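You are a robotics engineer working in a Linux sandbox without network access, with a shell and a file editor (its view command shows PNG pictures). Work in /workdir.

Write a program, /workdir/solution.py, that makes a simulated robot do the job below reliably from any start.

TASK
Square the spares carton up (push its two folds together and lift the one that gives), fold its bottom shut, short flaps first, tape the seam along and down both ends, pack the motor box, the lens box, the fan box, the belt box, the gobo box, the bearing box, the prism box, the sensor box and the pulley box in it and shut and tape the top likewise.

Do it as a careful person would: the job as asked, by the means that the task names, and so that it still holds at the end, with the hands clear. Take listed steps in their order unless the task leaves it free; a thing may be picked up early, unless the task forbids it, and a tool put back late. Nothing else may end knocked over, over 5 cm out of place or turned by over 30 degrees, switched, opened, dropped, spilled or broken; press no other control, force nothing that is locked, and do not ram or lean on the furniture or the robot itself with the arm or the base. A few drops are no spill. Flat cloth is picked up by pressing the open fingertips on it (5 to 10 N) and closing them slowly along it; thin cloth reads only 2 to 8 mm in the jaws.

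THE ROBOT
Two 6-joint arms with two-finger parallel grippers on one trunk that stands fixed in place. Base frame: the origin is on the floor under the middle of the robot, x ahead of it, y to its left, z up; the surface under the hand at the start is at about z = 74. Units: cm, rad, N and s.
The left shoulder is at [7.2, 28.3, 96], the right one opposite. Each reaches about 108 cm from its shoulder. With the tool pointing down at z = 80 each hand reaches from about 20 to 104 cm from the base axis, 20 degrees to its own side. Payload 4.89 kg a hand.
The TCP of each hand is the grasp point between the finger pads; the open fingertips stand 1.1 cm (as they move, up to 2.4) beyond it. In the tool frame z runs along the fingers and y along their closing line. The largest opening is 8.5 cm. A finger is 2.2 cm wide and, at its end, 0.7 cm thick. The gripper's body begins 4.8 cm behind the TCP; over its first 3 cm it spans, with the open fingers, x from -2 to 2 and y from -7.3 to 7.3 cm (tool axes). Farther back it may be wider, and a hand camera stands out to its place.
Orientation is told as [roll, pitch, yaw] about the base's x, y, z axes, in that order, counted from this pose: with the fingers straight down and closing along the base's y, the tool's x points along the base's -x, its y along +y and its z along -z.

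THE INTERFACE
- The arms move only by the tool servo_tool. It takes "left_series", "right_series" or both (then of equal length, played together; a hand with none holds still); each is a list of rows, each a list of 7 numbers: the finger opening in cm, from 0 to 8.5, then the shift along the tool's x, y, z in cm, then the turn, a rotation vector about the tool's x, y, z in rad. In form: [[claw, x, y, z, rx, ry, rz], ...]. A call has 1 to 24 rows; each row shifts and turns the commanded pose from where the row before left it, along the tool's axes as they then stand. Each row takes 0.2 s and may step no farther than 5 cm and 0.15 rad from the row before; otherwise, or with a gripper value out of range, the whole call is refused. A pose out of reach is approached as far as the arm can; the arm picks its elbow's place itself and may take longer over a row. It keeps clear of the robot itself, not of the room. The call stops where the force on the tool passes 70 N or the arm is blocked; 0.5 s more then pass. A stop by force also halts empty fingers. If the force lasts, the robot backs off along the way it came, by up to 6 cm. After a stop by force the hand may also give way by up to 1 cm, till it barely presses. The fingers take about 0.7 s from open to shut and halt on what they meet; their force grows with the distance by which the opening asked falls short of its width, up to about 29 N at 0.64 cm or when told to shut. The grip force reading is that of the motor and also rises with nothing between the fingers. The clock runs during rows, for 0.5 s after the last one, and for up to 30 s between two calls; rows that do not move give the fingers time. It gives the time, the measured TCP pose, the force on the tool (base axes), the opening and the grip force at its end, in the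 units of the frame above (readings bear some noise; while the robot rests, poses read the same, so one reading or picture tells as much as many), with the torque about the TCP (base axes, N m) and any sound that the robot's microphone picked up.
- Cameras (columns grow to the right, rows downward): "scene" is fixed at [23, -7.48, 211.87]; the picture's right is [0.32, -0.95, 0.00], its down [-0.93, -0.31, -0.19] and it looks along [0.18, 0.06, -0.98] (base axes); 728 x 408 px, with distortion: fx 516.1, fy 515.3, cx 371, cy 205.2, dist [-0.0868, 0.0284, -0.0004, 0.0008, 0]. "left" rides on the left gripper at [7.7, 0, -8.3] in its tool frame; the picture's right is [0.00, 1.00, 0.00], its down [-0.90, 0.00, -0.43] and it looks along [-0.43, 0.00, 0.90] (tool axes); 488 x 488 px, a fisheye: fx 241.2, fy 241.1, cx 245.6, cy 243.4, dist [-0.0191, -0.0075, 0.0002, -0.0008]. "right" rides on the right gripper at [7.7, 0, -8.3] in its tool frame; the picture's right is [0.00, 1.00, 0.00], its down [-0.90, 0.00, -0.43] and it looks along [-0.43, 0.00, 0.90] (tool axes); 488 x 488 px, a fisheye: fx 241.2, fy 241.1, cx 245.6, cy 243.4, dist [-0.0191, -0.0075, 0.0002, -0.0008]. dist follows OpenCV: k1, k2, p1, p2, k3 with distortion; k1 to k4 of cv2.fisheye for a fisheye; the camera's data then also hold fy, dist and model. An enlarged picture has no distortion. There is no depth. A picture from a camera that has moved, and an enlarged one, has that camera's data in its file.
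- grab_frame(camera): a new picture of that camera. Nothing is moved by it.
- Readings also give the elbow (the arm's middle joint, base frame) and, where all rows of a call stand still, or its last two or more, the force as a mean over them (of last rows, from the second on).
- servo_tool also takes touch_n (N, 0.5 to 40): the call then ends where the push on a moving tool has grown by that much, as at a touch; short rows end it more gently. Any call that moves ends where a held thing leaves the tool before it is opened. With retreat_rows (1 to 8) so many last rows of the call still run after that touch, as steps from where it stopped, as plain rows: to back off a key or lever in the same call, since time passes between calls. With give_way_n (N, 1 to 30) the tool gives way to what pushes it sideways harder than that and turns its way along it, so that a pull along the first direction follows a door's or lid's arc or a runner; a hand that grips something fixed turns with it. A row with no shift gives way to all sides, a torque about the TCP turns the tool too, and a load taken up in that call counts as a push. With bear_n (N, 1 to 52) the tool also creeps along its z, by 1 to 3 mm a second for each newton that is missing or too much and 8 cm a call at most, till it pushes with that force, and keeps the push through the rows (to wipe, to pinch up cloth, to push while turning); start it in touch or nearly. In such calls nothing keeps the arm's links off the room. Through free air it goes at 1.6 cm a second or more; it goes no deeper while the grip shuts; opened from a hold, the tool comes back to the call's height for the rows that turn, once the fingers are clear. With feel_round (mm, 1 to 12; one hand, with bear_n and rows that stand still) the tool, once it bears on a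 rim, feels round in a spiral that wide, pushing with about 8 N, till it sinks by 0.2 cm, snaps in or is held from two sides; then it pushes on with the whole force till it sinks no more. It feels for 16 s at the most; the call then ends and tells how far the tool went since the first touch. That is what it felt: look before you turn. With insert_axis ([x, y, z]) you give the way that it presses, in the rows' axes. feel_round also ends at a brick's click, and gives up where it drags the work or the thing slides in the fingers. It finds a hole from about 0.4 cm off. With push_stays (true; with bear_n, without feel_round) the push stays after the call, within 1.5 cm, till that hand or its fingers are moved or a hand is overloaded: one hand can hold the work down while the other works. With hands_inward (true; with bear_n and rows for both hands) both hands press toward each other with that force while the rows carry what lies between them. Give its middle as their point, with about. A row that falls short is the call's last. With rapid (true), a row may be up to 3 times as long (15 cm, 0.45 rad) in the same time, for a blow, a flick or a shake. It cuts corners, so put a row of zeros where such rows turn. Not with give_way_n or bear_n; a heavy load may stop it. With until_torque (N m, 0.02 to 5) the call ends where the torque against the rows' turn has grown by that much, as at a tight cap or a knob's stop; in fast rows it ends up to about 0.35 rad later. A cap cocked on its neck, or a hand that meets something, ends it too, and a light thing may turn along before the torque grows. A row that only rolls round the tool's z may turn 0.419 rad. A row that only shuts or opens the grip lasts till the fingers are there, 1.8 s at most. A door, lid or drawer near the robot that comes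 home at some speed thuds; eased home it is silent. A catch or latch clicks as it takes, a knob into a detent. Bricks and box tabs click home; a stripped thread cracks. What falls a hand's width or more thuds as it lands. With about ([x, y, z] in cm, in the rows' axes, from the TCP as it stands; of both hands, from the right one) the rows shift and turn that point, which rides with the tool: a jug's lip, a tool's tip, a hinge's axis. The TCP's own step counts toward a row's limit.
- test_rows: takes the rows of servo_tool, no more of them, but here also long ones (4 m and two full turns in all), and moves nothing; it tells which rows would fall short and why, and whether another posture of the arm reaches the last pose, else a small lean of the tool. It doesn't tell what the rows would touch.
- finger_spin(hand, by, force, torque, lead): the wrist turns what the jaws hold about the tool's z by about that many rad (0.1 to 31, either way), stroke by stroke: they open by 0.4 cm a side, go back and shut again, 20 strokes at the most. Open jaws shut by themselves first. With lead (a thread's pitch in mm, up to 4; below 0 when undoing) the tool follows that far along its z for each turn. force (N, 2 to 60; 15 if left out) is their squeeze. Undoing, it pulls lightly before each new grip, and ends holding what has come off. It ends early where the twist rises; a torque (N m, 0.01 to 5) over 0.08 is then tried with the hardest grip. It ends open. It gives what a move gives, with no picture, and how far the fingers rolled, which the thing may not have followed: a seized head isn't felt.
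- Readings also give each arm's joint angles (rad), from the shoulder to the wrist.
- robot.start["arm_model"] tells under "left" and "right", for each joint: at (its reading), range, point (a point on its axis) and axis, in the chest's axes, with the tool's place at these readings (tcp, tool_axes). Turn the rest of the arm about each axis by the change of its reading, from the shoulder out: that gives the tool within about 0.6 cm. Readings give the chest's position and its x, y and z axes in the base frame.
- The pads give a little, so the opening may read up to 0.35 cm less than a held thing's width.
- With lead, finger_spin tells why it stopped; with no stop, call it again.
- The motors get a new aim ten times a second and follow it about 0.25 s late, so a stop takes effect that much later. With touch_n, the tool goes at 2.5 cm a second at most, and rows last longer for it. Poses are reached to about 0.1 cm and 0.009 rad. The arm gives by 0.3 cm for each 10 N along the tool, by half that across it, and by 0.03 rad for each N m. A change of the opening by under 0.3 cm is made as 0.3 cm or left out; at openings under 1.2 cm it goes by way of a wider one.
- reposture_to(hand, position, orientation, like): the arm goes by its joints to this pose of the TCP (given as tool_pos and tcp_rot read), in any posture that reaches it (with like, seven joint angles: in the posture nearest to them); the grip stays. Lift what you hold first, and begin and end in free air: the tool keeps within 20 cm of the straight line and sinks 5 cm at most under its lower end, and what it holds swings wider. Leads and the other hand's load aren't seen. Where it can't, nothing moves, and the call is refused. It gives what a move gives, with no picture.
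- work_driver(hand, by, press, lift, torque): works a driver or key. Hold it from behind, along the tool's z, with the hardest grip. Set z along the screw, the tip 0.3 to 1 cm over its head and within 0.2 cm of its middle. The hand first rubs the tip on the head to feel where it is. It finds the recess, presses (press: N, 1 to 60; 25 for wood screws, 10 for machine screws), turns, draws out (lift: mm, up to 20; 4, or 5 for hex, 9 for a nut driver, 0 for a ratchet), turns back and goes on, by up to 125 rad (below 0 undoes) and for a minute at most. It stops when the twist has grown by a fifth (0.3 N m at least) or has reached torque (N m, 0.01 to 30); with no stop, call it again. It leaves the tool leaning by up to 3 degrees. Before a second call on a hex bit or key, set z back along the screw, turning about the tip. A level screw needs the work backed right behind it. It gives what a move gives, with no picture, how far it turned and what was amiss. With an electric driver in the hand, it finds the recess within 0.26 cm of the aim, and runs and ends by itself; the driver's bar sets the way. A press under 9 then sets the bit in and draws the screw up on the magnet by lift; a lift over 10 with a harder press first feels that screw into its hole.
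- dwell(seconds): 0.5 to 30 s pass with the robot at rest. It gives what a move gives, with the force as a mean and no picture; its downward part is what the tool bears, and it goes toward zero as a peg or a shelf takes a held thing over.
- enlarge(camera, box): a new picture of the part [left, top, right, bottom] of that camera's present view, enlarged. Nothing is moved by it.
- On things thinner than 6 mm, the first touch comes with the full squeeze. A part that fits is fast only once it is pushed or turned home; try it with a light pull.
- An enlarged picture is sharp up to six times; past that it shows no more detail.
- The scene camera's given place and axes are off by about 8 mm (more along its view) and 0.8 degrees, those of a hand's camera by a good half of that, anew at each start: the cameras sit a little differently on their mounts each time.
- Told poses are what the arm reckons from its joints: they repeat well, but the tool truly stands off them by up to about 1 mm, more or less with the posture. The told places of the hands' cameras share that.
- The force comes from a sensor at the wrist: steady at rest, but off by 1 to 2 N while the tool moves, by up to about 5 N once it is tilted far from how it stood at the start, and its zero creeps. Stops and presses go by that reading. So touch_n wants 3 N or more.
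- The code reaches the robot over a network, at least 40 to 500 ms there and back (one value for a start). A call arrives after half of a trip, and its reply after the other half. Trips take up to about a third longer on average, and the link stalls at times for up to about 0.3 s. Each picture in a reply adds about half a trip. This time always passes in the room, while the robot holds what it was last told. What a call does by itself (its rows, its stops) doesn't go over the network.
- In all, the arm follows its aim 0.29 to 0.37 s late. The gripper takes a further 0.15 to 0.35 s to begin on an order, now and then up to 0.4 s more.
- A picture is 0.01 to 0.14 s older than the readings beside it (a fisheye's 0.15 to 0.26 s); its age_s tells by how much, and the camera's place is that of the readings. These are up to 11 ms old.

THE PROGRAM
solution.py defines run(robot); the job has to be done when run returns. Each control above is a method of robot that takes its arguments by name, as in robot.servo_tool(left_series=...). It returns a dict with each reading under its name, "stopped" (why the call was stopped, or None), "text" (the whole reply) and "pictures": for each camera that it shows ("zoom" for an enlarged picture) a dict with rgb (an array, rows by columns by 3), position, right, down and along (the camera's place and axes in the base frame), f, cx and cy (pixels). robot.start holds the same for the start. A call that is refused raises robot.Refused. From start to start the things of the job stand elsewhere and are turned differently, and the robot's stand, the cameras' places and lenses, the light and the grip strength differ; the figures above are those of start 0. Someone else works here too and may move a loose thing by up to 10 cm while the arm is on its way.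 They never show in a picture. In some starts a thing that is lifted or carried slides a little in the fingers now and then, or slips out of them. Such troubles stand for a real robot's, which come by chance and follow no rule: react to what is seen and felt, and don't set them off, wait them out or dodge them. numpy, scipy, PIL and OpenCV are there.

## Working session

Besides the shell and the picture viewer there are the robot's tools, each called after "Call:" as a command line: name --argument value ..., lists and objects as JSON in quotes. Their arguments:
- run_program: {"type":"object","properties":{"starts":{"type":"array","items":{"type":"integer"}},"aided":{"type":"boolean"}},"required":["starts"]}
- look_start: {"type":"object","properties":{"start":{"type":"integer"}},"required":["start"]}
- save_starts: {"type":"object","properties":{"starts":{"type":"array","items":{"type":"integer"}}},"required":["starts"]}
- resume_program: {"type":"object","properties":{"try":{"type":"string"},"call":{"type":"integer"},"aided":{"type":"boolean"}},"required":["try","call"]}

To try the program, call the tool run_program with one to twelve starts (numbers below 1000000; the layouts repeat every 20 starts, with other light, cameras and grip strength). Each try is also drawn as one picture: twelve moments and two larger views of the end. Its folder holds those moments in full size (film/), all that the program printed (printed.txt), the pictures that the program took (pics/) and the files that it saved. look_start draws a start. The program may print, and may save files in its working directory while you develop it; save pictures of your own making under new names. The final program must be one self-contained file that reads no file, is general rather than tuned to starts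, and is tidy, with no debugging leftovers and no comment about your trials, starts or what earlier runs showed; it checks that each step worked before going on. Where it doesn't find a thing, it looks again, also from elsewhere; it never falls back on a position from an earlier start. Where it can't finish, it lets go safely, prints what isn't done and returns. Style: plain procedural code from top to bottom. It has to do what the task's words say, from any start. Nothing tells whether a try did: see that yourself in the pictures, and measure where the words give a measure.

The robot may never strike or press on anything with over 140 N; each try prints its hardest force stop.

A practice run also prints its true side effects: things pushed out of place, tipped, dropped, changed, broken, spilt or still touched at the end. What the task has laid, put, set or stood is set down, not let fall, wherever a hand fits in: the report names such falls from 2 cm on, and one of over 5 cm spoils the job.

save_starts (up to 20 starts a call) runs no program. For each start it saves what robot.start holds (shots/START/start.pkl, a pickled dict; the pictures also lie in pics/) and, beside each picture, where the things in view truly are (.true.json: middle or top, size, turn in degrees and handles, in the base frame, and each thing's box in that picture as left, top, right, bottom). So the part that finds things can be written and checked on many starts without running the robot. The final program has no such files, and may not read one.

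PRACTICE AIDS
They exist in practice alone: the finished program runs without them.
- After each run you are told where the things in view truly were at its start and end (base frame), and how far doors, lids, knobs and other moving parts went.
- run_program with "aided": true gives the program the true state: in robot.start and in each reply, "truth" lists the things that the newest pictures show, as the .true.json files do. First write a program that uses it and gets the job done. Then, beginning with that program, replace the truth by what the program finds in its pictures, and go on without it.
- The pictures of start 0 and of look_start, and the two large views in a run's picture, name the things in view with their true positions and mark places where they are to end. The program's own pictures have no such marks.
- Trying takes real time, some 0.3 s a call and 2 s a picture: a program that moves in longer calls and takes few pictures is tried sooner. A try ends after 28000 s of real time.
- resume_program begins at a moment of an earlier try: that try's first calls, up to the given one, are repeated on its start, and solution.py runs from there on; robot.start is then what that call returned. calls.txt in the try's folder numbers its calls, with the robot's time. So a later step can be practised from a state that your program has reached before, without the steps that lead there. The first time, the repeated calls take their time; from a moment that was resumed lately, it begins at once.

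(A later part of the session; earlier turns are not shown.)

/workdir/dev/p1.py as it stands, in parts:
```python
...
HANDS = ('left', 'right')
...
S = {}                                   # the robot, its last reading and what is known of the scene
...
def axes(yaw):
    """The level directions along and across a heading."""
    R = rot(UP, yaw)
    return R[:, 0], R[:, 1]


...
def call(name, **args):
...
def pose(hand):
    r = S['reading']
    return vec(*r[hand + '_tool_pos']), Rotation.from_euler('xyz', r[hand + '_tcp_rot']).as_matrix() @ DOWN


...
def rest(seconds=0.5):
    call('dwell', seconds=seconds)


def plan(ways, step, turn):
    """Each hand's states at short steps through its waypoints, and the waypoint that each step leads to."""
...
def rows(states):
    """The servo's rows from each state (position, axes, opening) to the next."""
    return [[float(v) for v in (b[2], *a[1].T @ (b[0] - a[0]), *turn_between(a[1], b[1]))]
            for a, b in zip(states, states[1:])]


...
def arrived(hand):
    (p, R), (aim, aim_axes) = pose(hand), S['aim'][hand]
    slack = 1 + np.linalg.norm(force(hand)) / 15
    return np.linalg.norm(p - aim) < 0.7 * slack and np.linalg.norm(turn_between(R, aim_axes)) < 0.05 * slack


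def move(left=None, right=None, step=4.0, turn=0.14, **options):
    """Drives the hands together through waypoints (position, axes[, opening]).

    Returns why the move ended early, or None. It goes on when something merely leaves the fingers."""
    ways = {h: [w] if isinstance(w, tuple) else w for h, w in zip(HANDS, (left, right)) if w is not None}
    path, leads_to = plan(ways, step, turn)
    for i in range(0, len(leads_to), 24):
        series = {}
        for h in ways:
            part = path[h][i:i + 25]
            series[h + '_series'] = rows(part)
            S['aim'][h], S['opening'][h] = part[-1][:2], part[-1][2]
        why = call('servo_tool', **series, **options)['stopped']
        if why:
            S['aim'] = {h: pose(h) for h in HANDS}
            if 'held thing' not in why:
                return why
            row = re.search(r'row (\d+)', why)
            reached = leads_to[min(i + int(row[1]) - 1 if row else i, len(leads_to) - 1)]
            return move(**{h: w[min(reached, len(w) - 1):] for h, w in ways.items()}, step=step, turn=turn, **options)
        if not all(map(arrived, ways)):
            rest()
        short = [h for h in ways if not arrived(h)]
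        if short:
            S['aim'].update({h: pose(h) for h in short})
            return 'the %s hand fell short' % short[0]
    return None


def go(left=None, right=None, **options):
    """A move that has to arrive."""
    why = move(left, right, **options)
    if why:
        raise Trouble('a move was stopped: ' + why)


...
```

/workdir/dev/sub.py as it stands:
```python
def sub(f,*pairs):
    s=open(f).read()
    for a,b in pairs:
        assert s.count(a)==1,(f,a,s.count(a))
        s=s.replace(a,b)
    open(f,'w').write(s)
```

```bash
cd /workdir/dev; python3 - <<'E'
from sub import sub
s=open('p1.py').read()
a=s.index('def move('); b=s.index('def go(')
new='''def move(left=None, right=None, step=4.0, turn=0.14, second_tries=1, **options):
    """Drives the hands together through waypoints (position, axes[, opening]).

    Returns why the move ended early, or None. It goes on when something merely leaves the fingers, and it sends an
    arm that has stayed behind on again."""
    ways = {h: [w] if isinstance(w, tuple) else w for h, w in zip(HANDS, (left, right)) if w is not None}
    path, leads_to = plan(ways, step, turn)
    for i in range(0, len(leads_to), 24):
        series = {}
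        for h in ways:
            part = path[h][i:i + 25]
            series[h + '_series'] = rows(part)
            S['aim'][h], S['opening'][h] = part[-1][:2], part[-1][2]
        why = call('servo_tool', **series, **options)['stopped']
        if why:
            S['aim'] = {h: pose(h) for h in HANDS}
            if 'held thing' not in why:
                return why
            row = re.search(r'row (\\d+)', why)
            last = i + int(row[1]) - 1 if row else i
        else:
            if not all(map(arrived, ways)):
                rest()
            short = [h for h in ways if not arrived(h)]
            if not short:
                continue
            S['aim'].update({h: pose(h) for h in short})
            if not second_tries:
                return 'the %s hand fell short' % short[0]
            second_tries, last = second_tries - 1, i + 23
        reached = leads_to[min(last, len(leads_to) - 1)]
        remaining = {h: w[min(reached, len(w) - 1):] for h, w in ways.items()}
        return move(**remaining, step=step, turn=turn, second_tries=second_tries, **options)
    return None


'''
open('p1.py','w').write(s[:a]+new+s[b:])
E
cat p3.py p5.py
```

```text
# ---------------------------------------------------------------- looking round

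SHOULDERS = {'left': vec(7.2, 28.3, 96), 'right': vec(7.2, -28.3, 96)}
HALVES = {'left': vec(52, 14), 'right': vec(52, -42)}
SURVEY = ((0, -10, 48), (-80, -28, 37), (-80, 22, 37), (0, 25, 33), (0, -12, 30), (80, 22, 37), (80, -28, 37))
SEARCH = ((0, -10, 48), (-80, 22, 42), (0, 22, 42), (80, 22, 42))


def raise_hands(height, hands=HANDS):
    """Straight up, to at least that height over the table; at the end of their reach the hands also draw in."""
    for inward in (0, 4, 8):
        goals = {}
        for h in hands:
            p, R = S['aim'][h]
            goals[h] = above(p + inward * unit(SHOULDERS[h] - p), max(height, p[2] - S['table'])), R
        if not move(**goals):
            return
    raise Trouble('the hands could not be raised')


def stand_by(hand):
    """Takes a hand up and out to its own side."""
    raise_hands(30, [hand])
    go(**{hand: (above(vec(48, 24 if hand == 'left' else -54), 30), DOWN)})


def tour(stops, targets):
    """Each hand's pictures of its target from several sides."""
    raise_hands(32, targets)
    pictures = {h: [] for h in targets}
    for stop in stops:
        move(**{h: viewpoint(above(p, 0), *stop) for h, p in targets.items()})
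        for h in targets:
            pictures[h].append(photo(h))
    return pictures


def feel_table(views):
    """Touches the table in the widest bare place."""
    cells = above(MAP_MIDDLE, 0) + MAP
    score = room(table_map(views)[0]) * (np.abs(cells[..., :2] - (50, 14)) < (12, 18)).all(-1)
    spot = cells[np.unravel_index(score.argmax(), score.shape)]
    go(left=[(above(spot, 25), DOWN, 0), (above(spot, 7), DOWN)])
    legs = ((3.6, 0.3), (1.4, 0.1), (-1, 0.1))
    if not any(move(left=(above(spot, z), DOWN), step=step, touch_n=4) for z, step in legs):
        raise Trouble('the table was not felt')
    S['table'] = pose('left')[0][2] - tip_reach(0)
    raise_hands(20, ['left'])


def survey():
    """Calibrates the hands' cameras, feels the table and finds the things on it."""
    pictures = tour(SURVEY, HALVES)
    for h, middle in HALVES.items():
        S['mount'][h] = mount_error(pictures[h], above(middle, 1))
        outer = level_grid(above(middle + (0, 8 if h == 'left' else -20), 0), 16, 1)
        first = pictures[h][0]
        S['tone'][h] = np.median(tones(sample(first['rgb'], project(first, outer))), axis=(0, 1))
    views = [prepared(pictures[h][i], h) for i in range(len(SURVEY)) for h in HANDS]
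    feel_table(views)
    S['carton'] = find_flat(views, vec(50, -20, -60), 24, 90)
    if S['carton'] is None:
        look_at_flat(vec(50, -20, -60), 24, 90)
    S['gun'] = find_gun(views[1::2], vec(54, -55, 0), 20, 60)
    if S['gun'] is None:
        S['gun'] = look_at_gun(vec(54, -55, 0), 20, 60)
    if S['gun'] is None:
        raise Trouble('the tape gun was not found')
    hidden = under(S['carton'], FLAT_LENGTH + 1, TUBE + 1)
    S['boxes'] = find_boxes(views, list(BOXES), hidden)
    S['floor'] = table_map(views)[0] | hidden
    if len(S['boxes']) < len(BOXES):
        search_boxes(list(BOXES), hidden)
    for at, size in S['boxes'].values():
        S['floor'] |= under(at, size[0] + 3, size[1] + 3)


def search_boxes(names, hidden):
    """Looks over the table again for the named boxes."""
    for middle in (HALVES['left'], vec(45, 24), vec(56, 4)):
        views = [prepared(p, 'left') for p in tour(SEARCH, {'left': middle})['left']]
        found = find_boxes(views, names, hidden)
        S['boxes'].update(found)
        if len(found) == len(names):
            break
    return found


def pair_of_views(middle, attempt, hands=HANDS):
    """Two views of a point, which differ with the attempt: one by each hand, or both by the right one."""
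    raise_hands(32, hands)
    lean, distance, swing = ((30, 40, 0), (35, 46, 25), (25, 50, -25))[attempt]
    if hands == HANDS:
        move(left=viewpoint(middle, swing - 80, lean, distance), right=viewpoint(middle, swing + 80, lean, distance))
        return [view(h) for h in HANDS]
    views = []
    for yaw in (125, 70):
        move(right=viewpoint(middle, yaw + swing / 2, lean + 5, distance))
        views.append(view('right'))
    return views


def look_at_flat(guess, reach=12, swing=40):
    for attempt in range(3):
        at = find_flat(pair_of_views(above(guess, 0), attempt), guess, reach, swing)
        if at is not None:
            S['carton'] = at
            return at
    raise Trouble('the flat carton was not found')


def look_at_carton(shapes, hands=HANDS):
    """Finds the carton near where it was and tells which of the shapes fits it best."""
    for attempt in range(3):
        views = pair_of_views(above(S['carton'], shapes[0][..., 2].max() / 2), attempt, hands)
        fits = [fit_block(views, corners, S['carton'], 12, 30) for corners in shapes]
        best = int(np.argmax([score for _, score in fits]))
        if fits[best][1] > 0.5:
            S['carton'] = fits[best][0]
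            return best
    raise Trouble('the carton was not found as it should stand')


def look_at_gun(guess, reach=12, swing=40):
    raise_hands(26, ['right'])
    for distance in (34, 44, 52):
        views = []
        for yaw, lean in ((70, 15), (0, 0)):
            move(right=viewpoint(above(guess, 3) - 4 * axes(guess[2])[0], guess[2] + yaw, lean, distance))
            views.append(view('right'))
        at = find_gun(views, guess, reach, swing)
        if at is not None:
            return at
    return None


# ---------------------------------------------------------------- handling the boxes

SEAM, ROLLING = -55, -87                 # the carton's heading while it is worked on, and while it is rolled over


def tilted(yaw, tilt):
    return leaning(-axes(yaw)[0], tilt)


def holding(base, yaw, tilt, width):
    """The hand's pose on a box whose underside's middle is at `base`."""
    R = tilted(yaw, tilt)
    return base + UP * (0.5 + 1.1 * abs(R[2, 0])) - R[:, 2] * (tip_reach(width) - 0.5) + UP * 0.5, R


def grasps(name, carton, tilt, heading=SEAM):
    """The ways to take a box, best first: heading, width between the jaws, opening.

    A good way has room for the fingers, keeps the camera and the wrist over bare table and has not failed just now."""
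    at, size = S['boxes'][name]
    others = [(a, *s[:2]) for n, (a, s) in S['boxes'].items() if n != name] + [carton]
    ways = []
    for quarter in range(4):
        yaw, width = SEAM + wrap(at[2] + 90 * quarter - SEAM), size[1 - quarter % 2]
        tips = placed([(x, y * (width / 2 + 0.5), 0) for x in (-1.3, 0, 1.3) for y in (-1, 1)], (at[0], at[1], yaw))
        clear = min([distance_to(tips, *o).min() for o in others] + [9])
        hand = above(at, 2) + vec(LENS, (0, 0, -20)) @ tilted(yaw, tilt).T
        cost = (8 * max(2 - clear, 0) + 0.6 * max(6 - room_at(S['floor'], hand).min(), 0)
                + (wrap(yaw - heading) / 90) ** 2 + 2 * sum(abs(wrap(yaw - missed)) < 45 for missed in S['missed']))
        ways.append((cost, yaw, width, width + np.clip(2 * (clear - 0.7), 1.0, 2.6)))
    return [way[1:] for way in sorted(ways) if abs(way[1] - SEAM) < 140]


def look_at_box(name):
    """Updates a box's pose from right above it; False if it is not there."""
    at, size = S['boxes'][name]
    for yaw, lean in ((SEAM, 0), (0, 15)):
        move(left=viewpoint(above(at, size[2]), yaw, lean, 29))
        views = [view('left')]
        box = fit_box(views, name, at, 1.6)
        box = box and fit_box(views, name, box[0], 1.6)
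        if box and is_box(views, name, *box):
            S['boxes'][name] = box
            return True
    return False


def locate(name, hidden):
    """Looks for a box where it was, and then all over the table."""
    if name in S['boxes'] and look_at_box(name):
        return True
    return name in search_boxes([n for n in BOXES if n not in S['packed']], hidden) and look_at_box(name)


def pick(name, tilt, ways):
    """Takes a box off the table with the left hand; returns its heading and its width in the jaws, or None."""
    for yaw, width, opening in ways:
        p, R = holding(above(S['boxes'][name][0], 0), yaw, tilt, width)
        if not move(left=[(p + UP * 19, R, opening), (p + UP * 4.5, R)]):
            if not move(left=(p, R), step=0.5, touch_n=6):
                grip('left', 0)
                if abs(gap('left') - width) < 0.6 and not move(left=shifted('left', UP * 4.6), step=1.5):
                    S['missed'] = []
                    return yaw, width
            S['missed'].append(yaw)
            let_go(width)
            return None
        raise_hands(24, ['left'])
    return None


def lower(base, yaw, tilt, width, floor=0.0):
    """Lowers the held box till it stands, at `base` or deeper; returns the height of its underside."""
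    p, R = holding(base, yaw, tilt, width)
    depth = base[2] - S['table'] - floor
    for z, step, touch in ((0.6, 0.5, 6), (-1.2, 0.1, 3), (-1.3 - depth, 0.25, 4)):
        if move(left=(p + UP * z, R), step=step, touch_n=touch):
            break
    return floor + depth + pose('left')[0][2] - p[2]


def let_go(width):
    grip('left', width + 1.3)
    go(left=shifted('left', UP * 4.5), step=1.5)
    raise_hands(24, ['left'])


def move_box(name, busy, carton, tilt=0, heading=SEAM):
    """Sets a box down at a free place on the left, outside the busy cells."""
    held = pick(name, tilt, grasps(name, carton, tilt, heading))
    if not held:
        return
    (yaw, width), (at, size) = held, S['boxes'][name]
    cells = above(MAP_MIDDLE, 0) + MAP
    handy = (np.abs(cells[..., :2] - (52, 22)) < (17, 18)).all(-1)
    free = S['floor'].copy()
    for other, (a, s) in S['boxes'].items():
        free &= ~under(a, *s[:2]) | (other == name)
    fits = np.minimum(room(free), 6.0) * handy * (room(~busy) > 3.6)
    spot = cells[np.unravel_index((fits - 0.01 * np.linalg.norm(cells - above(at, 0), axis=-1)).argmax(), fits.shape)]
    if tilt:
        raise_hands(24, ['left'])
        move(left=holding(spot + UP * 21, SEAM, tilt, width))
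    move(left=holding(spot + UP * 4.6, SEAM, tilt, width), step=3)
    if gap('left') > width - 1:
        lower(spot, SEAM, tilt, width)
        S['boxes'][name] = (vec(spot[0], spot[1], at[2] + SEAM - yaw), size)
    let_go(width)


def clear_space(busy):
    """Moves the boxes that stand in the busy cells out of the way."""
    flat = (S['carton'], FLAT_LENGTH + 1, TUBE + 1)
    for _ in range(2 * len(BOXES)):
        inside = [n for n, (at, size) in S['boxes'].items() if (under(at, *size[:2]) & busy).any()]
        if not inside:
            return
        name = max(inside, key=lambda n: S['boxes'][n][0][1])
        if locate(name, under(*flat)):
            move_box(name, busy, flat)
    raise Trouble('the boxes could not be moved out of the way')


# ---------------------------------------------------------------- squaring and turning the carton

def distance_to_gun(points):
    local = own_frame(points, S['gun'])
    parts = [distance_to(points, (*placed([middle], S['gun'])[0, :2], S['gun'][2]), *size)
             for middle, size in (((-8.7, -1.6, 0), (13.4, 2.4)), ((11.5, -3.5, 0), (8, 5.6)))]
    return np.min(parts + [np.linalg.norm(local[..., :2] - HUB[:2], axis=-1) - 5.6], axis=0)


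def squeeze(along):
    """The force with which the hands press toward each other."""
    return (force('right') - force('left')) @ along / 2


def close_in(poses, half, along, newtons):
    """Brings the hands together till they squeeze with that force; returns half their distance."""
    idle = squeeze(along)
    for _ in range(6):
        move(**poses(half), step=0.35)
        excess = squeeze(along) - idle - newtons
        if abs(excess) < 2.5:
            return half
        half += np.clip(excess / 32, -0.35, 0.35)
    return None


def slide_flat(goal):
    """Takes the flat carton by two opposite edges and slides it toward a pose."""
    at = S['carton']
    turn = wrap(goal[2] - at[2])
    quarter = min(range(4), key=lambda k: abs(wrap(at[2] + 90 * k + 90 + np.clip(turn / 2, -15, 15))))
    heading = wrap(at[2] + 90 * quarter)
    turn = np.clip(heading + turn, -138, -50) - heading
    wide = (FLAT_LENGTH, TUBE)[quarter % 2] / 2 + 2.1

    def fingers(middle, turned, half, height, offset):
        along, across = axes(heading + turned)
        p = above(middle, height + tip_reach(0)) + across * offset
        return {'left': (p - along * half, down(heading + turned), 0),
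                'right': (p + along * half, down(heading + turned + 180), 0)}

    offsets = sorted(range(-10, 11),
                     key=lambda o: 0.1 * abs(o) - min(distance_to_gun(fingers(at, 0, wide, 0, o)['right'][0]), 4))
    offset = next((o for o in offsets if in_reach(*[fingers(at, 0, wide, z, o) for z in (14, -0.5)])), None)
    if offset is None:
        raise Trouble('the flat carton lies out of reach')
    go(**fingers(at, 0, wide, 14, offset))
    go(**fingers(at, 0, wide, 6, offset))
    if not move(**fingers(at, 0, wide, 0.42, offset), step=0.5, touch_n=5):
        half = close_in(lambda h: fingers(at, 0, h, 0.42, offset), wide - 1.1, axes(heading)[0], 8)
        if half:
            swivel = goal - (min(abs(turn) / 4, 5), 0, 0)
            stops = [fingers(swivel, turn * t, half, 0.42, offset) for t in np.linspace(0, 1, 9)]
            stops += [fingers(goal, turn, h, 0.42, offset) for h in (half, wide)]
            if not move(**{h: [stop[h] for stop in stops] for h in HANDS}, step=1.2, turn=0.06):
                at = vec(goal[0], goal[1], at[2] + turn)
    look_at_flat(at, 16)


def make_room():
    """Brings the flat carton to where both hands can work it, with nothing near."""
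    goal = vec(50, -14.5, -82)
    while distance_to_gun(above(goal, 0) - (3, 0, 0)) < 25.5:
        goal[1] += 0.5
    S['bench'] = goal - (0, 0.5, 0)
    stand_by('right')
    clear_space(MAP_MIDDLE[1] + MAP[..., 1] < goal[1] + 25.5)
    look_at_flat(S['carton'])
    for _ in range(6):
        if np.linalg.norm((S['carton'] - goal)[:2]) < 2.5 and abs(wrap(S['carton'][2] - goal[2])) < 5:
            return
        slide_flat(goal)
    raise Trouble('the flat carton could not be brought to the middle')


def push_folds(newtons, height):
    """Pushes the flat carton's folds together, lifts the right one and leads it well past square.

    The right hand's outer fingertip pushes at that height; its inner one later caps the fold."""
    yaw = S['carton'][2]
    along, across = axes(yaw)
    origin = above(S['carton'], 0) - along * (FLAT_LENGTH / 2 + 1)
    straddling = rot(across, 10) @ down(yaw + 90)

    def stop(s, z, tilt=0):
        R = rot(across, -tilt)
        return origin + along * s + UP * z + R @ (2.4 * UP - 1.1 * along), R @ down(yaw), 0

    def pusher(s, z):
        return origin + along * s + UP * z + straddling @ vec(0, 4.25, -1.1), straddling, 8.5

    def raised(deg):
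        c, s = np.cos(np.radians(deg)), np.sin(np.radians(deg))
        z = WIDTH * s + np.interp(deg, [20, 40, 90, 105, 115], [height - 0.52, -0.28, -0.28, -0.48, -0.78])
        x = np.interp(deg, [40, 80], [WIDTH * c + CARD * s, ((z - CARD) * c + CARD) / s])
        x -= np.interp(deg, [10, 20, 40, 90, 110], [yielded, 0.55 * yielded, 0.8, 0.4, 0.3])
        tilt, low = (np.interp(deg, [40, 70, 90, 110], values) for values in ([0, 15, 30, 48], [0.15, 0.75, 2.2, 5.0]))
        wall = np.interp(deg, [40, 70], [-CARD * s, ((low - CARD) * c - CARD) / s])
        return stop(wall, low, tilt), pusher(LENGTH + x, z)

    def lift(*angles):
        left, right = zip(*map(raised, angles))
        return move(left=list(left), right=list(right), step=0.5, turn=0.06)

    start = FLAT_LENGTH + 2.4
    go(left=[stop(0, z) for z in (14, 2)], right=[pusher(start, z) for z in (14, 2)])
    if move(left=stop(0, 0.15), right=pusher(start, height), step=0.3, touch_n=6):
        return
    if not move(right=pusher(FLAT_LENGTH - 2, height), step=0.25, touch_n=10):
        return
    for _ in range(5):
        missing = newtons - force('right') @ along
        if missing > 3:
            move(right=shifted('right', -along * min(1.2, missing / 17)), step=0.4)
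    yielded = (pusher(FLAT_LENGTH, height)[0] - S['aim']['right'][0]) @ along
    if yielded > 4.5 or lift(5, 10) or lift(15, 20, 30) or force('right') @ along > 27:
        move(right=[pusher(FLAT_LENGTH - 0.5, 2), pusher(start, 1)], step=0.5)
        return
    lift(*range(40, 111, 10))
    go(left=[shifted('left', -along * 3 + UP * 2), shifted('left', -along * 12 + UP * 12)])
    move(right=[raised(deg)[1] for deg in (*range(115, 131, 5), 134, *range(130, 64, -5))], step=0.9)
    go(right=shifted('right', along * 2 + UP * 6))


def lying(deg):
    """The corners of the tube on its side, with its short walls raised by an angle."""
    corners = block(LENGTH + 2 * CARD, TUBE, 0, (WIDTH + 2 * CARD) * np.sin(np.radians(deg)))
    corners[..., 0] += WIDTH / 2 * np.cos(np.radians(deg)) * vec(-1, 1)
    return corners


def square_up():
    for newtons, height in ((42, 0.6), (50, 0.75), (55, 0.45), (55, 0.6)):
        push_folds(newtons, height)
        if look_at_carton([lying(deg) for deg in (70, 82, 58, 40, 20, 4)]) < 3:
            return
    raise Trouble('the carton could not be squared up')


def clamping(middle, yaw, half, spin):
    """Both hands' poses with their fingertips on the carton's end walls."""
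    along = axes(yaw)[0]
    poses = {}
    for hand, out in zip(HANDS, (-along, along)):
        R = rot(along, spin) @ leaning(out, 45)
        poses[hand] = (middle + out * half + R @ vec(1.1, 0, -2.0), R, 6.0)
    return poses


def turn_carton(stance, new_height, heading):
    """Clamps the carton by its end walls and stands it on the bench place at a heading.

    Where the height of the walls' middle is to change, it is rolled a quarter turn away from the robot.
    Returns the numbers of quarter turns that it may have made."""
    corners, height, offset = stance
    yaw, spin, wide = S['carton'][2], 45 * (new_height != height), corners[..., 0].max() + 2.3
    middle = above(S['carton'], height) + axes(yaw)[1] * offset
    go(**clamping(above(middle, 27), yaw, wide, spin))
    half, rolled = None, [0]
    if not move(**clamping(middle, yaw, wide, spin), step=2):
        half = close_in(lambda h: clamping(middle, yaw, h, spin), 10.9, axes(yaw)[0], 14)
    if half:
        high = 16.5 if spin else height + 1
        states = [(middle, yaw, half, spin), (above(middle, high), yaw, half, spin),
                  (above(S['bench'], high), heading, half, -spin),
                  (above(S['bench'], new_height + 1), heading, half, -spin)]
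        poses = [clamping(*[a + (b - a) * t for a, b in zip(start, end)])
                 for start, end in zip(states, states[1:]) for t in (0.25, 0.5, 0.75, 1)]
        stopped = move(**{h: [p[h] for p in poses] for h in HANDS}, step=1.5, turn=0.08)
        if spin:
            rolled = [1] if not stopped and squeeze(axes(heading)[0]) > 6 else [0, 1]
        middle, yaw, spin = above(S['bench'], new_height - 1), heading, -spin
        move(**clamping(middle, yaw, half, spin), step=0.15, touch_n=4)
        S['carton'] = vec(middle[0], middle[1], yaw)
    middle[2] += S['aim']['left'][0][2] - clamping(middle, yaw, wide, spin)['left'][0][2]
    move(**clamping(middle, yaw, wide, spin), step=0.6)
    go(**clamping(above(middle, 27), yaw, wide, spin))
    go(**clamping(above(middle, 32), yaw, wide, 0))
    return rolled


def stand_carton(*stances):
    """Rolls the carton from the first of some stances through to the last and heads it for the work."""
    now = 0
    for _ in range(3 * len(stances) + 1):
        last = now == len(stances) - 1
        heading = SEAM if last else ROLLING
        astray = np.linalg.norm((S['carton'] - S['bench'])[:2]) - stances[now][2]
        ready = abs(S['carton'][2] - heading) < (4 if last else 12) and astray < (2 if last else 9.5)
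        if ready and last:
            return
        rolled = turn_carton(stances[now], stances[now + ready][1], heading)
        now += rolled[look_at_carton([stances[now + k][0] for k in rolled])]
    raise Trouble('the carton could not be turned')


# ---------------------------------------------------------------- packing

# The carton's stances: its corners, and the height and sideways offset of its walls' middle.
SQUARED = (lying(70), 7.7, 0)
BOTTOM_UP = (block(*OUTER, 0, TUBE), 12.35, 0)
BOTTOM_SHUT = (block(*OUTER, 0, ONE_END_SHUT), 12.35, 0)
ON_ITS_SIDE = (block(OUTER[0], ONE_END_SHUT, 0, OUTER[1]), 7.85, 3.6)
UPRIGHT = (block(*OUTER, 0, ONE_END_SHUT), 5.15, 0)

# The hand fits in only over the seam, so the boxes go in three stacks there.
PLACES, LEANS = (-5.1, 0.4, 5.9), (-26, -7, 10)
FLOORS, CEILINGS = (0.9, 0.35, 0.9), (9.3, 9.7, 9.3)
PLAN = (0, 1, 2, 2, 0, 1, 2, 0, 1)


def next_stack(levels):
    """The stack for the next box: as planned, unless the rest would then not fit."""
    done = len(S['packed'])
    heights = vec(*[size[2] for size, _ in BOXES.values()])[done:]
    choices = np.indices([3] * len(heights)).reshape(len(heights), -1).T
    tops = levels + ((choices[..., None] == range(3)) * heights[:, None]).sum(1)
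    return choices[(30 * np.maximum(tops - CEILINGS, 0).sum(1) + (choices != PLAN[done:]).sum(1)).argmin(), 0]


def watch_carton():
    """Looks with the right hand whether the open carton still stands where it did, and else finds it anew."""
    lookout = viewpoint(above(S['bench'], 9), 80, 45, 55)
    move(right=lookout)
    at, score = fit_block([view('right')], UPRIGHT[0], S['carton'], 12, 30)
    if score < 0.4 or np.linalg.norm((at - S['carton'])[:2]) > 0.8:
        look_at_carton([UPRIGHT[0]])
        move(right=lookout)


def tip_flat(name, carton):
    """Tips a box that stands on a narrow side onto its broad one."""
    at, size = S['boxes'][name]
    held = pick(name, 30, [way for way in grasps(name, carton, 30) if way[1] == size[0]])
    if held:
        move(left=holding(above(at, 4.6), held[0], -30, held[1]))
        lower(above(at, 1), held[0], -30, held[1])
        let_go(held[1])


def put_in(name, levels):
    """Tries to set a box on one of the stacks; tells whether it is in the carton."""
    carton = (S['carton'], *OUTER)
    if not locate(name, under(*carton)):
        return S['let fall'] == name
    at, size = S['boxes'][name]
    if distance_to(above(at, 0), *carton) < 12:
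        local = own_frame(above(at, 0), S['carton'])[:2]
        x, y = np.clip(local, -vec(*OUTER) / 2, vec(*OUTER) / 2) - local
        close_by = distance_to(above(MAP_MIDDLE, 0) + MAP, *carton) < 10
        move_box(name, close_by, carton, 30, S['carton'][2] + np.degrees(np.arctan2(y, x)))
        return False
    if size != BOXES[name][0]:
        tip_flat(name, carton)
        return False
    k = next_stack(levels)
    held = pick(name, LEANS[k], grasps(name, carton, LEANS[k]))
    if not held:
        return False
    yaw, width = held

    def over_stack(height):
        return above(S['carton'], height) + axes(S['carton'][2])[0] * PLACES[k], S['carton'][2], LEANS[k], width

    raise_hands(22.5, ['left'])
    if gap('left') > width - 1:
        S['let fall'] = name
        move(left=holding(*over_stack(20)))
        watch_carton()
        move(left=holding(*over_stack(19)))
    if gap('left') < width - 1:
        return False
    levels[k] = lower(*over_stack(levels[k]), FLOORS[k])
    if gap('left') < width - 1 or levels[k] + size[2] < CEILINGS[k] + 0.3:
        levels[k] += size[2]
        let_go(width)
        return True
    go(left=[holding(*over_stack(20))] + [holding(above(at, z), yaw, LEANS[k], width) for z in (20, 4)])
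    lower(above(at, 0), yaw, LEANS[k], width)
    let_go(width)
    return False


def pack():
    levels = vec(*FLOORS)
    S['let fall'] = None
    watch_carton()
    for name in BOXES:
        if not any(put_in(name, levels) for _ in range(9)):
            raise Trouble('the %s box could not be packed' % name)
        S['packed'].append(name)
        S['boxes'].pop(name, None)


# ---------------------------------------------------------------- the job

def shut_bottom():
    stand_carton(SQUARED, BOTTOM_UP)
    seal(BOTTOM_UP, ONE_END_SHUT)


def turn_upright():
    stand_carton(BOTTOM_SHUT, ON_ITS_SIDE, UPRIGHT)


def shut_top():
    look_at_carton([UPRIGHT[0]])
    seal(UPRIGHT, BOTH_ENDS_SHUT)


STEPS = (('finding the things', survey), ('making room', make_room), ('squaring the carton up', square_up),
         ('shutting and taping the bottom', shut_bottom), ('turning the carton upright', turn_upright),
         ('packing the boxes', pack), ('shutting and taping the top', shut_top))


def let_go_safely():
    """Sets down what the hands hold and takes them clear."""
    for hand in HANDS:
        if S['opening'][hand] == 0 and gap(hand) > 1.5:
            move(**{hand: shifted(hand, -UP * 40)}, step=0.4, touch_n=4)
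            grip(hand, min(gap(hand) + 2, 8.5))
            move(**{hand: shifted(hand, -S['aim'][hand][1][:, 2] * 7)}, step=1.5)
        move(**{hand: shifted(hand, UP * max(S['table'] + 30 - pose(hand)[0][2], 0))}, step=2)


def run(robot):
    S.update(robot=robot, reading=robot.start, heard='', moved=False, table=74.0, mount={}, tone={})
    S.update(aim={h: pose(h) for h in HANDS}, opening={h: 8.5 for h in HANDS}, packed=[], missed=[])
    for i, (_, step) in enumerate(STEPS):
        try:
            step()
        except (Trouble, robot.Refused) as why:
            print('Stopped because %s. Not done: %s.' % (why, ', '.join(name for name, _ in STEPS[i:])))
            let_go_safely()
            return
    print('The carton is packed, and taped at the bottom and the top.')
```

```bash
cd /workdir/dev; for s in 406 206 306; do echo "## $s"; awk '/== stand_carton3/,/== put_in5/' ../runs/112_start$s/log.txt | cut -c1-110 | head -24; done; grep -h "motor" ../runs/112_start406/log.txt | head -4 | cut -c1-200; sed -n '/^def colour_at/,$p' p2.py; grep -l tip_flat ../runs/*/log.txt
```

```text
## 406
== stand_carton3 at #437 t732 mine [ 50.04 -14.98 -55.22] true [56.2, -10.4, 79.0] -56.0 90 in [49.8, -14.7, 7
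  pick('motor', 30) #447 -> (np.float64(-29.633427247824784), 4.6)
  lower(np.float64(-29.633427247824784), -30, 4.6) #450 -> 0.5986894809638272
  tip_flat('motor',) #453 -> None
== put_in1 at #453 t760 mine [ 50.04 -14.98 -55.22] true [56.2, -10.4, 79.0] -56.0 90 in [49.8, -14.7, 74.8] -
     -> False 
  pick('motor', 30) #460 -> (np.float64(-30.674230226310556), 4.6)
  lower(np.float64(-30.674230226310556), -30, 4.6) #463 -> 0.8686894809638233
  tip_flat('motor',) #466 -> None
== put_in2 at #466 t783 mine [ 50.04 -14.98 -55.22] true [56.2, -10.4, 79.0] -56.0 90 in [49.8, -14.7, 74.8] -
     -> False 
  pick('motor', -26) #473 -> (np.float64(-30.519413638316564), 4.6)
  lower(np.float64(-55.22013712738941), -26, 4.6, 0.9) #482 -> 0.7242152346848343
== put_in3 at #485 t818 mine [ 50.04 -14.98 -55.22] true [56.2, -10.4, 79.0] -56.0 90 in [49.8, -14.7, 74.8] -
     -> True 
  pick('lens', -7) #492 -> (np.float64(-55.529412274579954), 4.2)
  lower(np.float64(-55.22013712738941), -7, 4.2, 0.35) #501 -> 0.42335437977153845
== put_in4 at #504 t855 mine [ 50.04 -14.98 -55.22] true [56.2, -10.4, 79.0] -56.0 90 in [49.8, -14.7, 74.8] -
     -> True 
  pick('fan', 10) #511 -> (np.float64(-144.90267431593594), 4.5)
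  lower(np.float64(-55.22013712738941), 10, 4.5, 0.9) #520 -> 1.3709845028341903
== put_in5 at #523 t891 mine [ 50.04 -14.98 -55.22] true [56.2, -10.4, 79.0] -56.0 90 in [49.8, -14.7, 74.8] -
## 206
== stand_carton3 at #417 t686 mine [ 50.11 -14.87 -56.06] true [56.3, -10.4, 79.0] -56.0 90 in [50.0, -14.7, 7
  pick('motor', 30) #427 -> (np.float64(-28.592624269339012), 4.6)
  lower(np.float64(-28.592624269339012), -30, 4.6) #430 -> 0.7286894809638227
  tip_flat('motor',) #433 -> None
== put_in1 at #433 t713 mine [ 50.11 -14.87 -56.06] true [56.3, -10.4, 79.0] -56.0 90 in [50.0, -14.7, 74.8] -
     -> False 
  pick('motor', 30) #440 -> (np.float64(-28.592624269339012), 4.6)
  lower(np.float64(-28.592624269339012), -30, 4.6) #443 -> 0.9386894809638306
  tip_flat('motor',) #446 -> None
== put_in2 at #446 t736 mine [ 50.11 -14.87 -56.06] true [56.3, -10.4, 79.0] -56.0 90 in [50.0, -14.7, 74.8] -
     -> False 
  pick('motor', -26) #453 -> (np.float64(-29.565681962119186), 4.6)
  lower(np.float64(-56.05664195282512), -26, 4.6, 0.9) #462 -> 0.7442152346848303
== put_in3 at #465 t770 mine [ 50.11 -14.87 -56.06] true [56.3, -10.4, 79.0] -56.0 90 in [50.0, -14.7, 74.8] -
     -> True 
  pick('lens', -7) #472 -> (np.float64(-55.529412274579954), 4.2)
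  lower(np.float64(-56.05664195282512), -7, 4.2, 0.35) #481 -> 0.7833543797715379
== put_in4 at #484 t806 mine [ 50.11 -14.87 -56.06] true [56.3, -10.4, 79.0] -56.0 90 in [50.0, -14.7, 74.8] -
     -> True 
#491 servo t819 L [38.9 14.8 81.3] [ 0.2 -0.1 -0.9] 3.4 R [ 45.2 -42.2 121.4] [ 1.5  1.8 -2.7] 6.04 stopped in
  pick('fan', 10) #492 -> (np.float64(-144.90267431593594), 4.5)
== put_in5 at #493 t822 mine [ 50.11 -14.87 -56.06] true [56.3, -10.4, 79.0] -56.0 90 in [50.0, -14.7, 74.8] -
## 306
== stand_carton3 at #421 t716 mine [ 50.11 -14.9  -55.46] true [56.3, -10.4, 79.0] -56.0 90 in [50.0, -14.7, 7
  pick('motor', -26) #431 -> (np.float64(-26.704486933526994), 4.6)
  lower(np.float64(-55.46338595592707), -26, 4.6, 0.9) #440 -> 1.144215234684836
== put_in1 at #443 t755 mine [ 50.11 -14.9  -55.46] true [56.3, -10.4, 79.0] -56.0 90 in [50.0, -14.7, 74.8] -
     -> True 
  pick('lens', -7) #450 -> (np.float64(-55.529412274579954), 4.2)
  lower(np.float64(-55.46338595592707), -7, 4.2, 0.35) #459 -> 0.34335437977155436
== put_in2 at #462 t791 mine [ 50.11 -14.9  -55.46] true [56.3, -10.4, 79.0] -56.0 90 in [50.0, -14.7, 74.8] -
     -> True 
  pick('fan', 10) #469 -> (np.float64(-144.90267431593594), 4.5)
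  lower(np.float64(-55.46338595592707), 10, 4.5, 0.9) #478 -> 0.8009845028341829
== put_in3 at #481 t829 mine [ 50.11 -14.9  -55.46] true [56.3, -10.4, 79.0] -56.0 90 in [50.0, -14.7, 74.8] -
     -> True 
  pick('belt', 10) #488 -> (np.float64(-55.75815059309525), 4.0)
  lower(np.float64(-55.46338595592707), 10, 4.0, 0.9) #497 -> 3.2048138244456226
== put_in4 at #500 t866 mine [ 50.11 -14.9  -55.46] true [56.3, -10.4, 79.0] -56.0 90 in [50.0, -14.7, 74.8] -
     -> True 
  pick('gobo', -26) #507 -> (np.float64(-55.36448123283151), 3.8)
  lower(np.float64(-55.46338595592707), -26, 3.8, 0.9) #516 -> 4.246359949128944
== put_in5 at #519 t900 mine [ 50.11 -14.9  -55.46] true [56.3, -10.4, 79.0] -56.0 90 in [50.0, -14.7, 74.8] -
  pick('motor', 30) #447 -> (np.float64(-29.633427247824784), 4.6)
  tip_flat('motor',) #453 -> None
  pick('motor', 30) #460 -> (np.float64(-30.674230226310556), 4.6)
  tip_flat('motor',) #466 -> None
def colour_at(views, points):
    """The mean colour of the points in the views that have the least glare there."""
    colours = np.array([np.median(sample(v['smooth'], p), axis=0)
                        for v in views for p in [project(v, points)] if in_view(v, p).all()])
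    if not len(colours):
        return None
    return colours[np.argsort(colours.min(1))[:(len(colours) + 1) // 2]].mean(0)


def colour_gap(colour, name):
    """How far a colour is from a box's, under some light and glare."""
    light, glare = np.meshgrid(np.geomspace(0.5, 2, 15), np.linspace(0, 0.15, 7))
    linear = (vec(*BOXES[name][1]) / 255) ** 2.2
    tried = 255 * np.minimum(light[..., None] * (linear + glare[..., None]), 1) ** (1 / 2.2)
    return float((np.linalg.norm(tried - colour, axis=-1) + 80 * glare + 12 * np.abs(np.log(light))).min())


def is_box(views, name, at, size):
    """Whether the colour of the face there is like the named box's."""
    colour = colour_at(views, level_grid(above(at, size[2]), 1.2, 2.5).reshape(-1, 3))
    return colour is not None and colour_gap(colour, name) < min(colour_gap(colour, n) for n in BOXES) + 30


def find_boxes(views, names, hidden):
    """Where the named boxes stand on the table, outside the hidden cells: name -> (pose, size)."""
    bare, seen = table_map(views)
    taken = ~bare & ~hidden
    depth = room(taken)
    wide = room(depth < 4.2) < 5.5
    depth[wide | (seen < 1) | (MAP_MIDDLE[1] + MAP[..., 1] < LEFT_REACH)] = 0
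    spots = []
    while depth.max() > 1.1 and len(spots) < 20:
        cell = np.unravel_index(depth.argmax(), depth.shape)
        centre, radius = above(MAP_MIDDLE, 2.4) + MAP[cell], depth[cell]
        depth[np.linalg.norm(MAP - MAP[cell], axis=-1) < radius + 1.4] = 0
        colour = colour_at(views, level_grid(centre, 1.2, 2.5).reshape(-1, 3))
        if colour is not None:
            spots.append((centre, radius, colour))
    if not spots:
        return {}
    cost = np.array([[colour_gap(colour, n) + 25 * abs(radius - 0.15 - min(BOXES[n][0][:2]) / 2)
                      for _, radius, colour in spots] for n in names])
    found = {}
    for i, j in zip(*linear_sum_assignment(np.minimum(cost, 110))):
        steepest = sorted(views, key=lambda v: unit(spots[j][0] - v['position'])[2])
        close = [v for v in steepest if in_view(v, project(v, spots[j][0]))][:3]
        box = fit_box(close, names[i], spots[j][0], 1.0, 0.35)
        if cost[i, j] < 110 and box:
            found[names[i]] = box
    return found


def fit_box(views, name, near, reach, contrast=0.5):
    """A box's pose and its size as it stands, if the edges of its upper face show with that contrast."""
    w, d, h = BOXES[name][0]
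    fits = [(*fit(views, 'even', [rectangle(*size)] * len(views),
                  vec(near[0], near[1], 0), reach, 45 if size[0] == size[1] else 90, 0.4), size)
            for size in sorted({(w, d, h), (w, h, d), (d, h, w)})]
    at, score, size = max(fits, key=lambda f: f[1] + 0.08 * (f[2] == (w, d, h)))
    return (at, size) if score > contrast else None
../runs/064_start108/log.txt
../runs/073_start126/log.txt
../runs/110_start306/log.txt
../runs/112_start206/log.txt
../runs/112_start406/log.txt
```

```bash
cd /workdir/dev; ls; wc -l p?.py; cat p1.py
```

```text
bak064
bak073
bak096
bak100
bak101
bak102
bak110
cam.py
d1.py
d2.py
d3.py
d4.py
d5.py
d6.py
d7.py
dbg.py
dry.py
e1.py
e10.py
e11.py
e12.py
e13.py
e2.py
e3.py
e4.py
e5.py
e6.py
e7.py
e8.py
e9.py
ends.py
fl0.py
g1.py
g2.py
g3.py
g4.py
g5.py
gp.py
gun0.py
h1.py
h2.py
h3.py
h4.py
h5.py
h6.py
h7.py
h8.py
h9.py
kin.py
lay.py
ld.py
lf.py
lg.py
lib0.py
mk.sh
model0.py
mont.py
mv.py
o1.py
o2.py
o3.py
o4.py
o5.py
o6.py
o7.py
o8.py
o9.py
off.py
ofl.py
ov.py
p1.py
p2.py
p3.py
p3_old.py
p4.py
p4_old.py
p5.py
pv.py
qv.py
rr.py
rs.py
sl.sh
sq0.py
st.py
sub.py
t1.py
t2.py
t3.py
tapes.py
tf.py
tl.py
tp0.py
tstage.py
x1.py
x2.py
x3.py
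x4.py
  202 p1.py
  422 p2.py
  455 p3.py
  419 p4.py
  142 p5.py
   10 pv.py
 1650 total
"""Squares up, tapes, packs and seals the spares carton with two arms."""
import re

import cv2
import numpy as np
from scipy.optimize import least_squares, linear_sum_assignment
from scipy.spatial.transform import Rotation

HANDS = ('left', 'right')
UP = np.array([0.0, 0.0, 1.0])
DOWN = np.diag([-1.0, 1.0, -1.0])        # tool axes with the fingers straight down
S = {}                                   # the robot, its last reading and what is known of the scene

# The carton, in cm: inner length and width, the walls' height, the flaps' depth, the card's thickness.
LENGTH, WIDTH, WALL, FLAP, CARD = 22.0, 15.0, 9.6, 7.5, 0.35
FLAT_LENGTH, TUBE = LENGTH + WIDTH, WALL + 2 * FLAP
OUTER = (LENGTH + 2 * CARD, WIDTH + 2 * CARD)
ONE_END_SHUT, BOTH_ENDS_SHUT = 17.45, 10.2

# The boxes in the order of packing: size and colour.
BOXES = {
    'motor': ((4.6, 4.6, 3.6), (70, 70, 72)),
    'lens': ((4.2, 4.2, 3.2), (232, 232, 228)),
    'fan': ((4.5, 4.5, 2.4), (75, 130, 205)),
    'belt': ((4.0, 5.2, 2.2), (238, 206, 55)),
    'gobo': ((3.8, 3.8, 2.0), (140, 95, 185)),
    'bearing': ((3.4, 3.4, 2.8), (220, 80, 75)),
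    'prism': ((4.0, 4.0, 3.0), (85, 162, 100)),
    'sensor': ((3.2, 5.0, 2.0), (240, 148, 52)),
    'pulley': ((3.2, 3.2, 2.6), (172, 174, 178)),
}

# The tape gun's own frame has x toward its nose and y toward its roll.
HUB = np.array([3.6, 0.9, 5.4])


class Trouble(Exception):
    """A step did not work and cannot be repaired."""


# ---------------------------------------------------------------- geometry

def vec(*v):
    return np.array(v, float)


def unit(v):
    return np.asarray(v, float) / np.linalg.norm(v)


def rot(axis, deg):
    return Rotation.from_rotvec(unit(axis) * np.radians(deg)).as_matrix()


def wrap(deg, period=360.0):
    return (deg + period / 2) % period - period / 2


def axes(yaw):
    """The level directions along and across a heading."""
    R = rot(UP, yaw)
    return R[:, 0], R[:, 1]


def down(yaw):
    return rot(UP, yaw) @ DOWN


def leaning(out, deg):
    """Tool axes with the camera side facing `out` and the hand leaning that way."""
    t = np.radians(deg)
    z = -out * np.sin(t) - UP * np.cos(t)
    x = out * np.cos(t) - UP * np.sin(t)
    return np.column_stack([x, np.cross(z, x), z])


def turn_between(a, b):
    return Rotation.from_matrix(a.T @ b).as_rotvec()


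def above(p, height):
    """The point at that height over the table, over p."""
    return vec(p[0], p[1], S['table'] + height)


def tip_reach(opening):
    """How far the fingertips stand beyond the TCP at an opening."""
    return float(np.interp(opening, [0, 2, 4, 6, 8.5], [2.4, 2.35, 2.2, 1.85, 1.1]))


# ---------------------------------------------------------------- moving

def call(name, **args):
    reply = getattr(S['robot'], name)(**args)
    if 'left_tool_pos' in reply:
        S['reading'] = reply
    S['heard'] += str(reply.get('heard') or '')
    S['moved'] = name in ('servo_tool', 'reposture_to')
    return reply


def pose(hand):
    r = S['reading']
    return vec(*r[hand + '_tool_pos']), Rotation.from_euler('xyz', r[hand + '_tcp_rot']).as_matrix() @ DOWN


def force(hand):
    return vec(*S['reading'][hand + '_wrist_force'])


def gap(hand):
    return S['reading'][hand + '_finger_gap']


def rest(seconds=0.5):
    call('dwell', seconds=seconds)


def plan(ways, step, turn):
    """Each hand's states at short steps through its waypoints, and the waypoint that each step leads to."""
    path = {h: [S['aim'][h] + (S['opening'][h],)] for h in ways}
    leads_to = []
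    for i in range(max(map(len, ways.values()))):
        legs = {h: (path[h][-1], w[min(i, len(w) - 1)]) for h, w in ways.items()}
        n = int(np.ceil(max(max(np.linalg.norm(b[0] - a[0]) / step, np.linalg.norm(turn_between(a[1], b[1])) / turn, 1)
                            for a, b in legs.values())))
        leads_to += [i] * n
        for h, (a, b) in legs.items():
            spin = turn_between(a[1], b[1])
            path[h] += [(a[0] + (b[0] - a[0]) * t, a[1] @ Rotation.from_rotvec(spin * t).as_matrix(),
                         b[2] if len(b) > 2 else a[2]) for t in np.arange(1, n + 1) / n]
    return path, leads_to


def rows(states):
    """The servo's rows from each state (position, axes, opening) to the next."""
    return [[float(v) for v in (b[2], *a[1].T @ (b[0] - a[0]), *turn_between(a[1], b[1]))]
            for a, b in zip(states, states[1:])]


def in_reach(*stops):
    """Whether both hands can go through some pairs of states."""
    series = {h + '_series': rows([S['aim'][h]] + [stop[h] for stop in stops]) for h in HANDS}
    return 'fall short' not in call('test_rows', **series)['text']


def arrived(hand):
    (p, R), (aim, aim_axes) = pose(hand), S['aim'][hand]
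    slack = 1 + np.linalg.norm(force(hand)) / 15
    return np.linalg.norm(p - aim) < 0.7 * slack and np.linalg.norm(turn_between(R, aim_axes)) < 0.05 * slack


def move(left=None, right=None, step=4.0, turn=0.14, second_tries=1, **options):
    """Drives the hands together through waypoints (position, axes[, opening]).

    Returns why the move ended early, or None. It goes on when something merely leaves the fingers, and it sends an
    arm that has stayed behind on again."""
    ways = {h: [w] if isinstance(w, tuple) else w for h, w in zip(HANDS, (left, right)) if w is not None}
    path, leads_to = plan(ways, step, turn)
    for i in range(0, len(leads_to), 24):
        series = {}
        for h in ways:
            part = path[h][i:i + 25]
            series[h + '_series'] = rows(part)
            S['aim'][h], S['opening'][h] = part[-1][:2], part[-1][2]
        why = call('servo_tool', **series, **options)['stopped']
        if why:
            S['aim'] = {h: pose(h) for h in HANDS}
            if 'held thing' not in why:
                return why
            row = re.search(r'row (\d+)', why)
            last = i + int(row[1]) - 1 if row else i
        else:
            if not all(map(arrived, ways)):
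                rest()
            short = [h for h in ways if not arrived(h)]
            if not short:
                continue
            S['aim'].update({h: pose(h) for h in short})
            if not second_tries:
                return 'the %s hand fell short' % short[0]
            second_tries, last = second_tries - 1, i + 23
        reached = leads_to[min(last, len(leads_to) - 1)]
        remaining = {h: w[min(reached, len(w) - 1):] for h, w in ways.items()}
        return move(**remaining, step=step, turn=turn, second_tries=second_tries, **options)
    return None


def go(left=None, right=None, **options):
    """A move that has to arrive."""
    why = move(left, right, **options)
    if why:
        raise Trouble('a move was stopped: ' + why)


def shifted(hand, by):
    p, R = S['aim'][hand]
    return p + by, R


def grip(hand, opening):
    move(**{hand: S['aim'][hand] + (opening,)})
```

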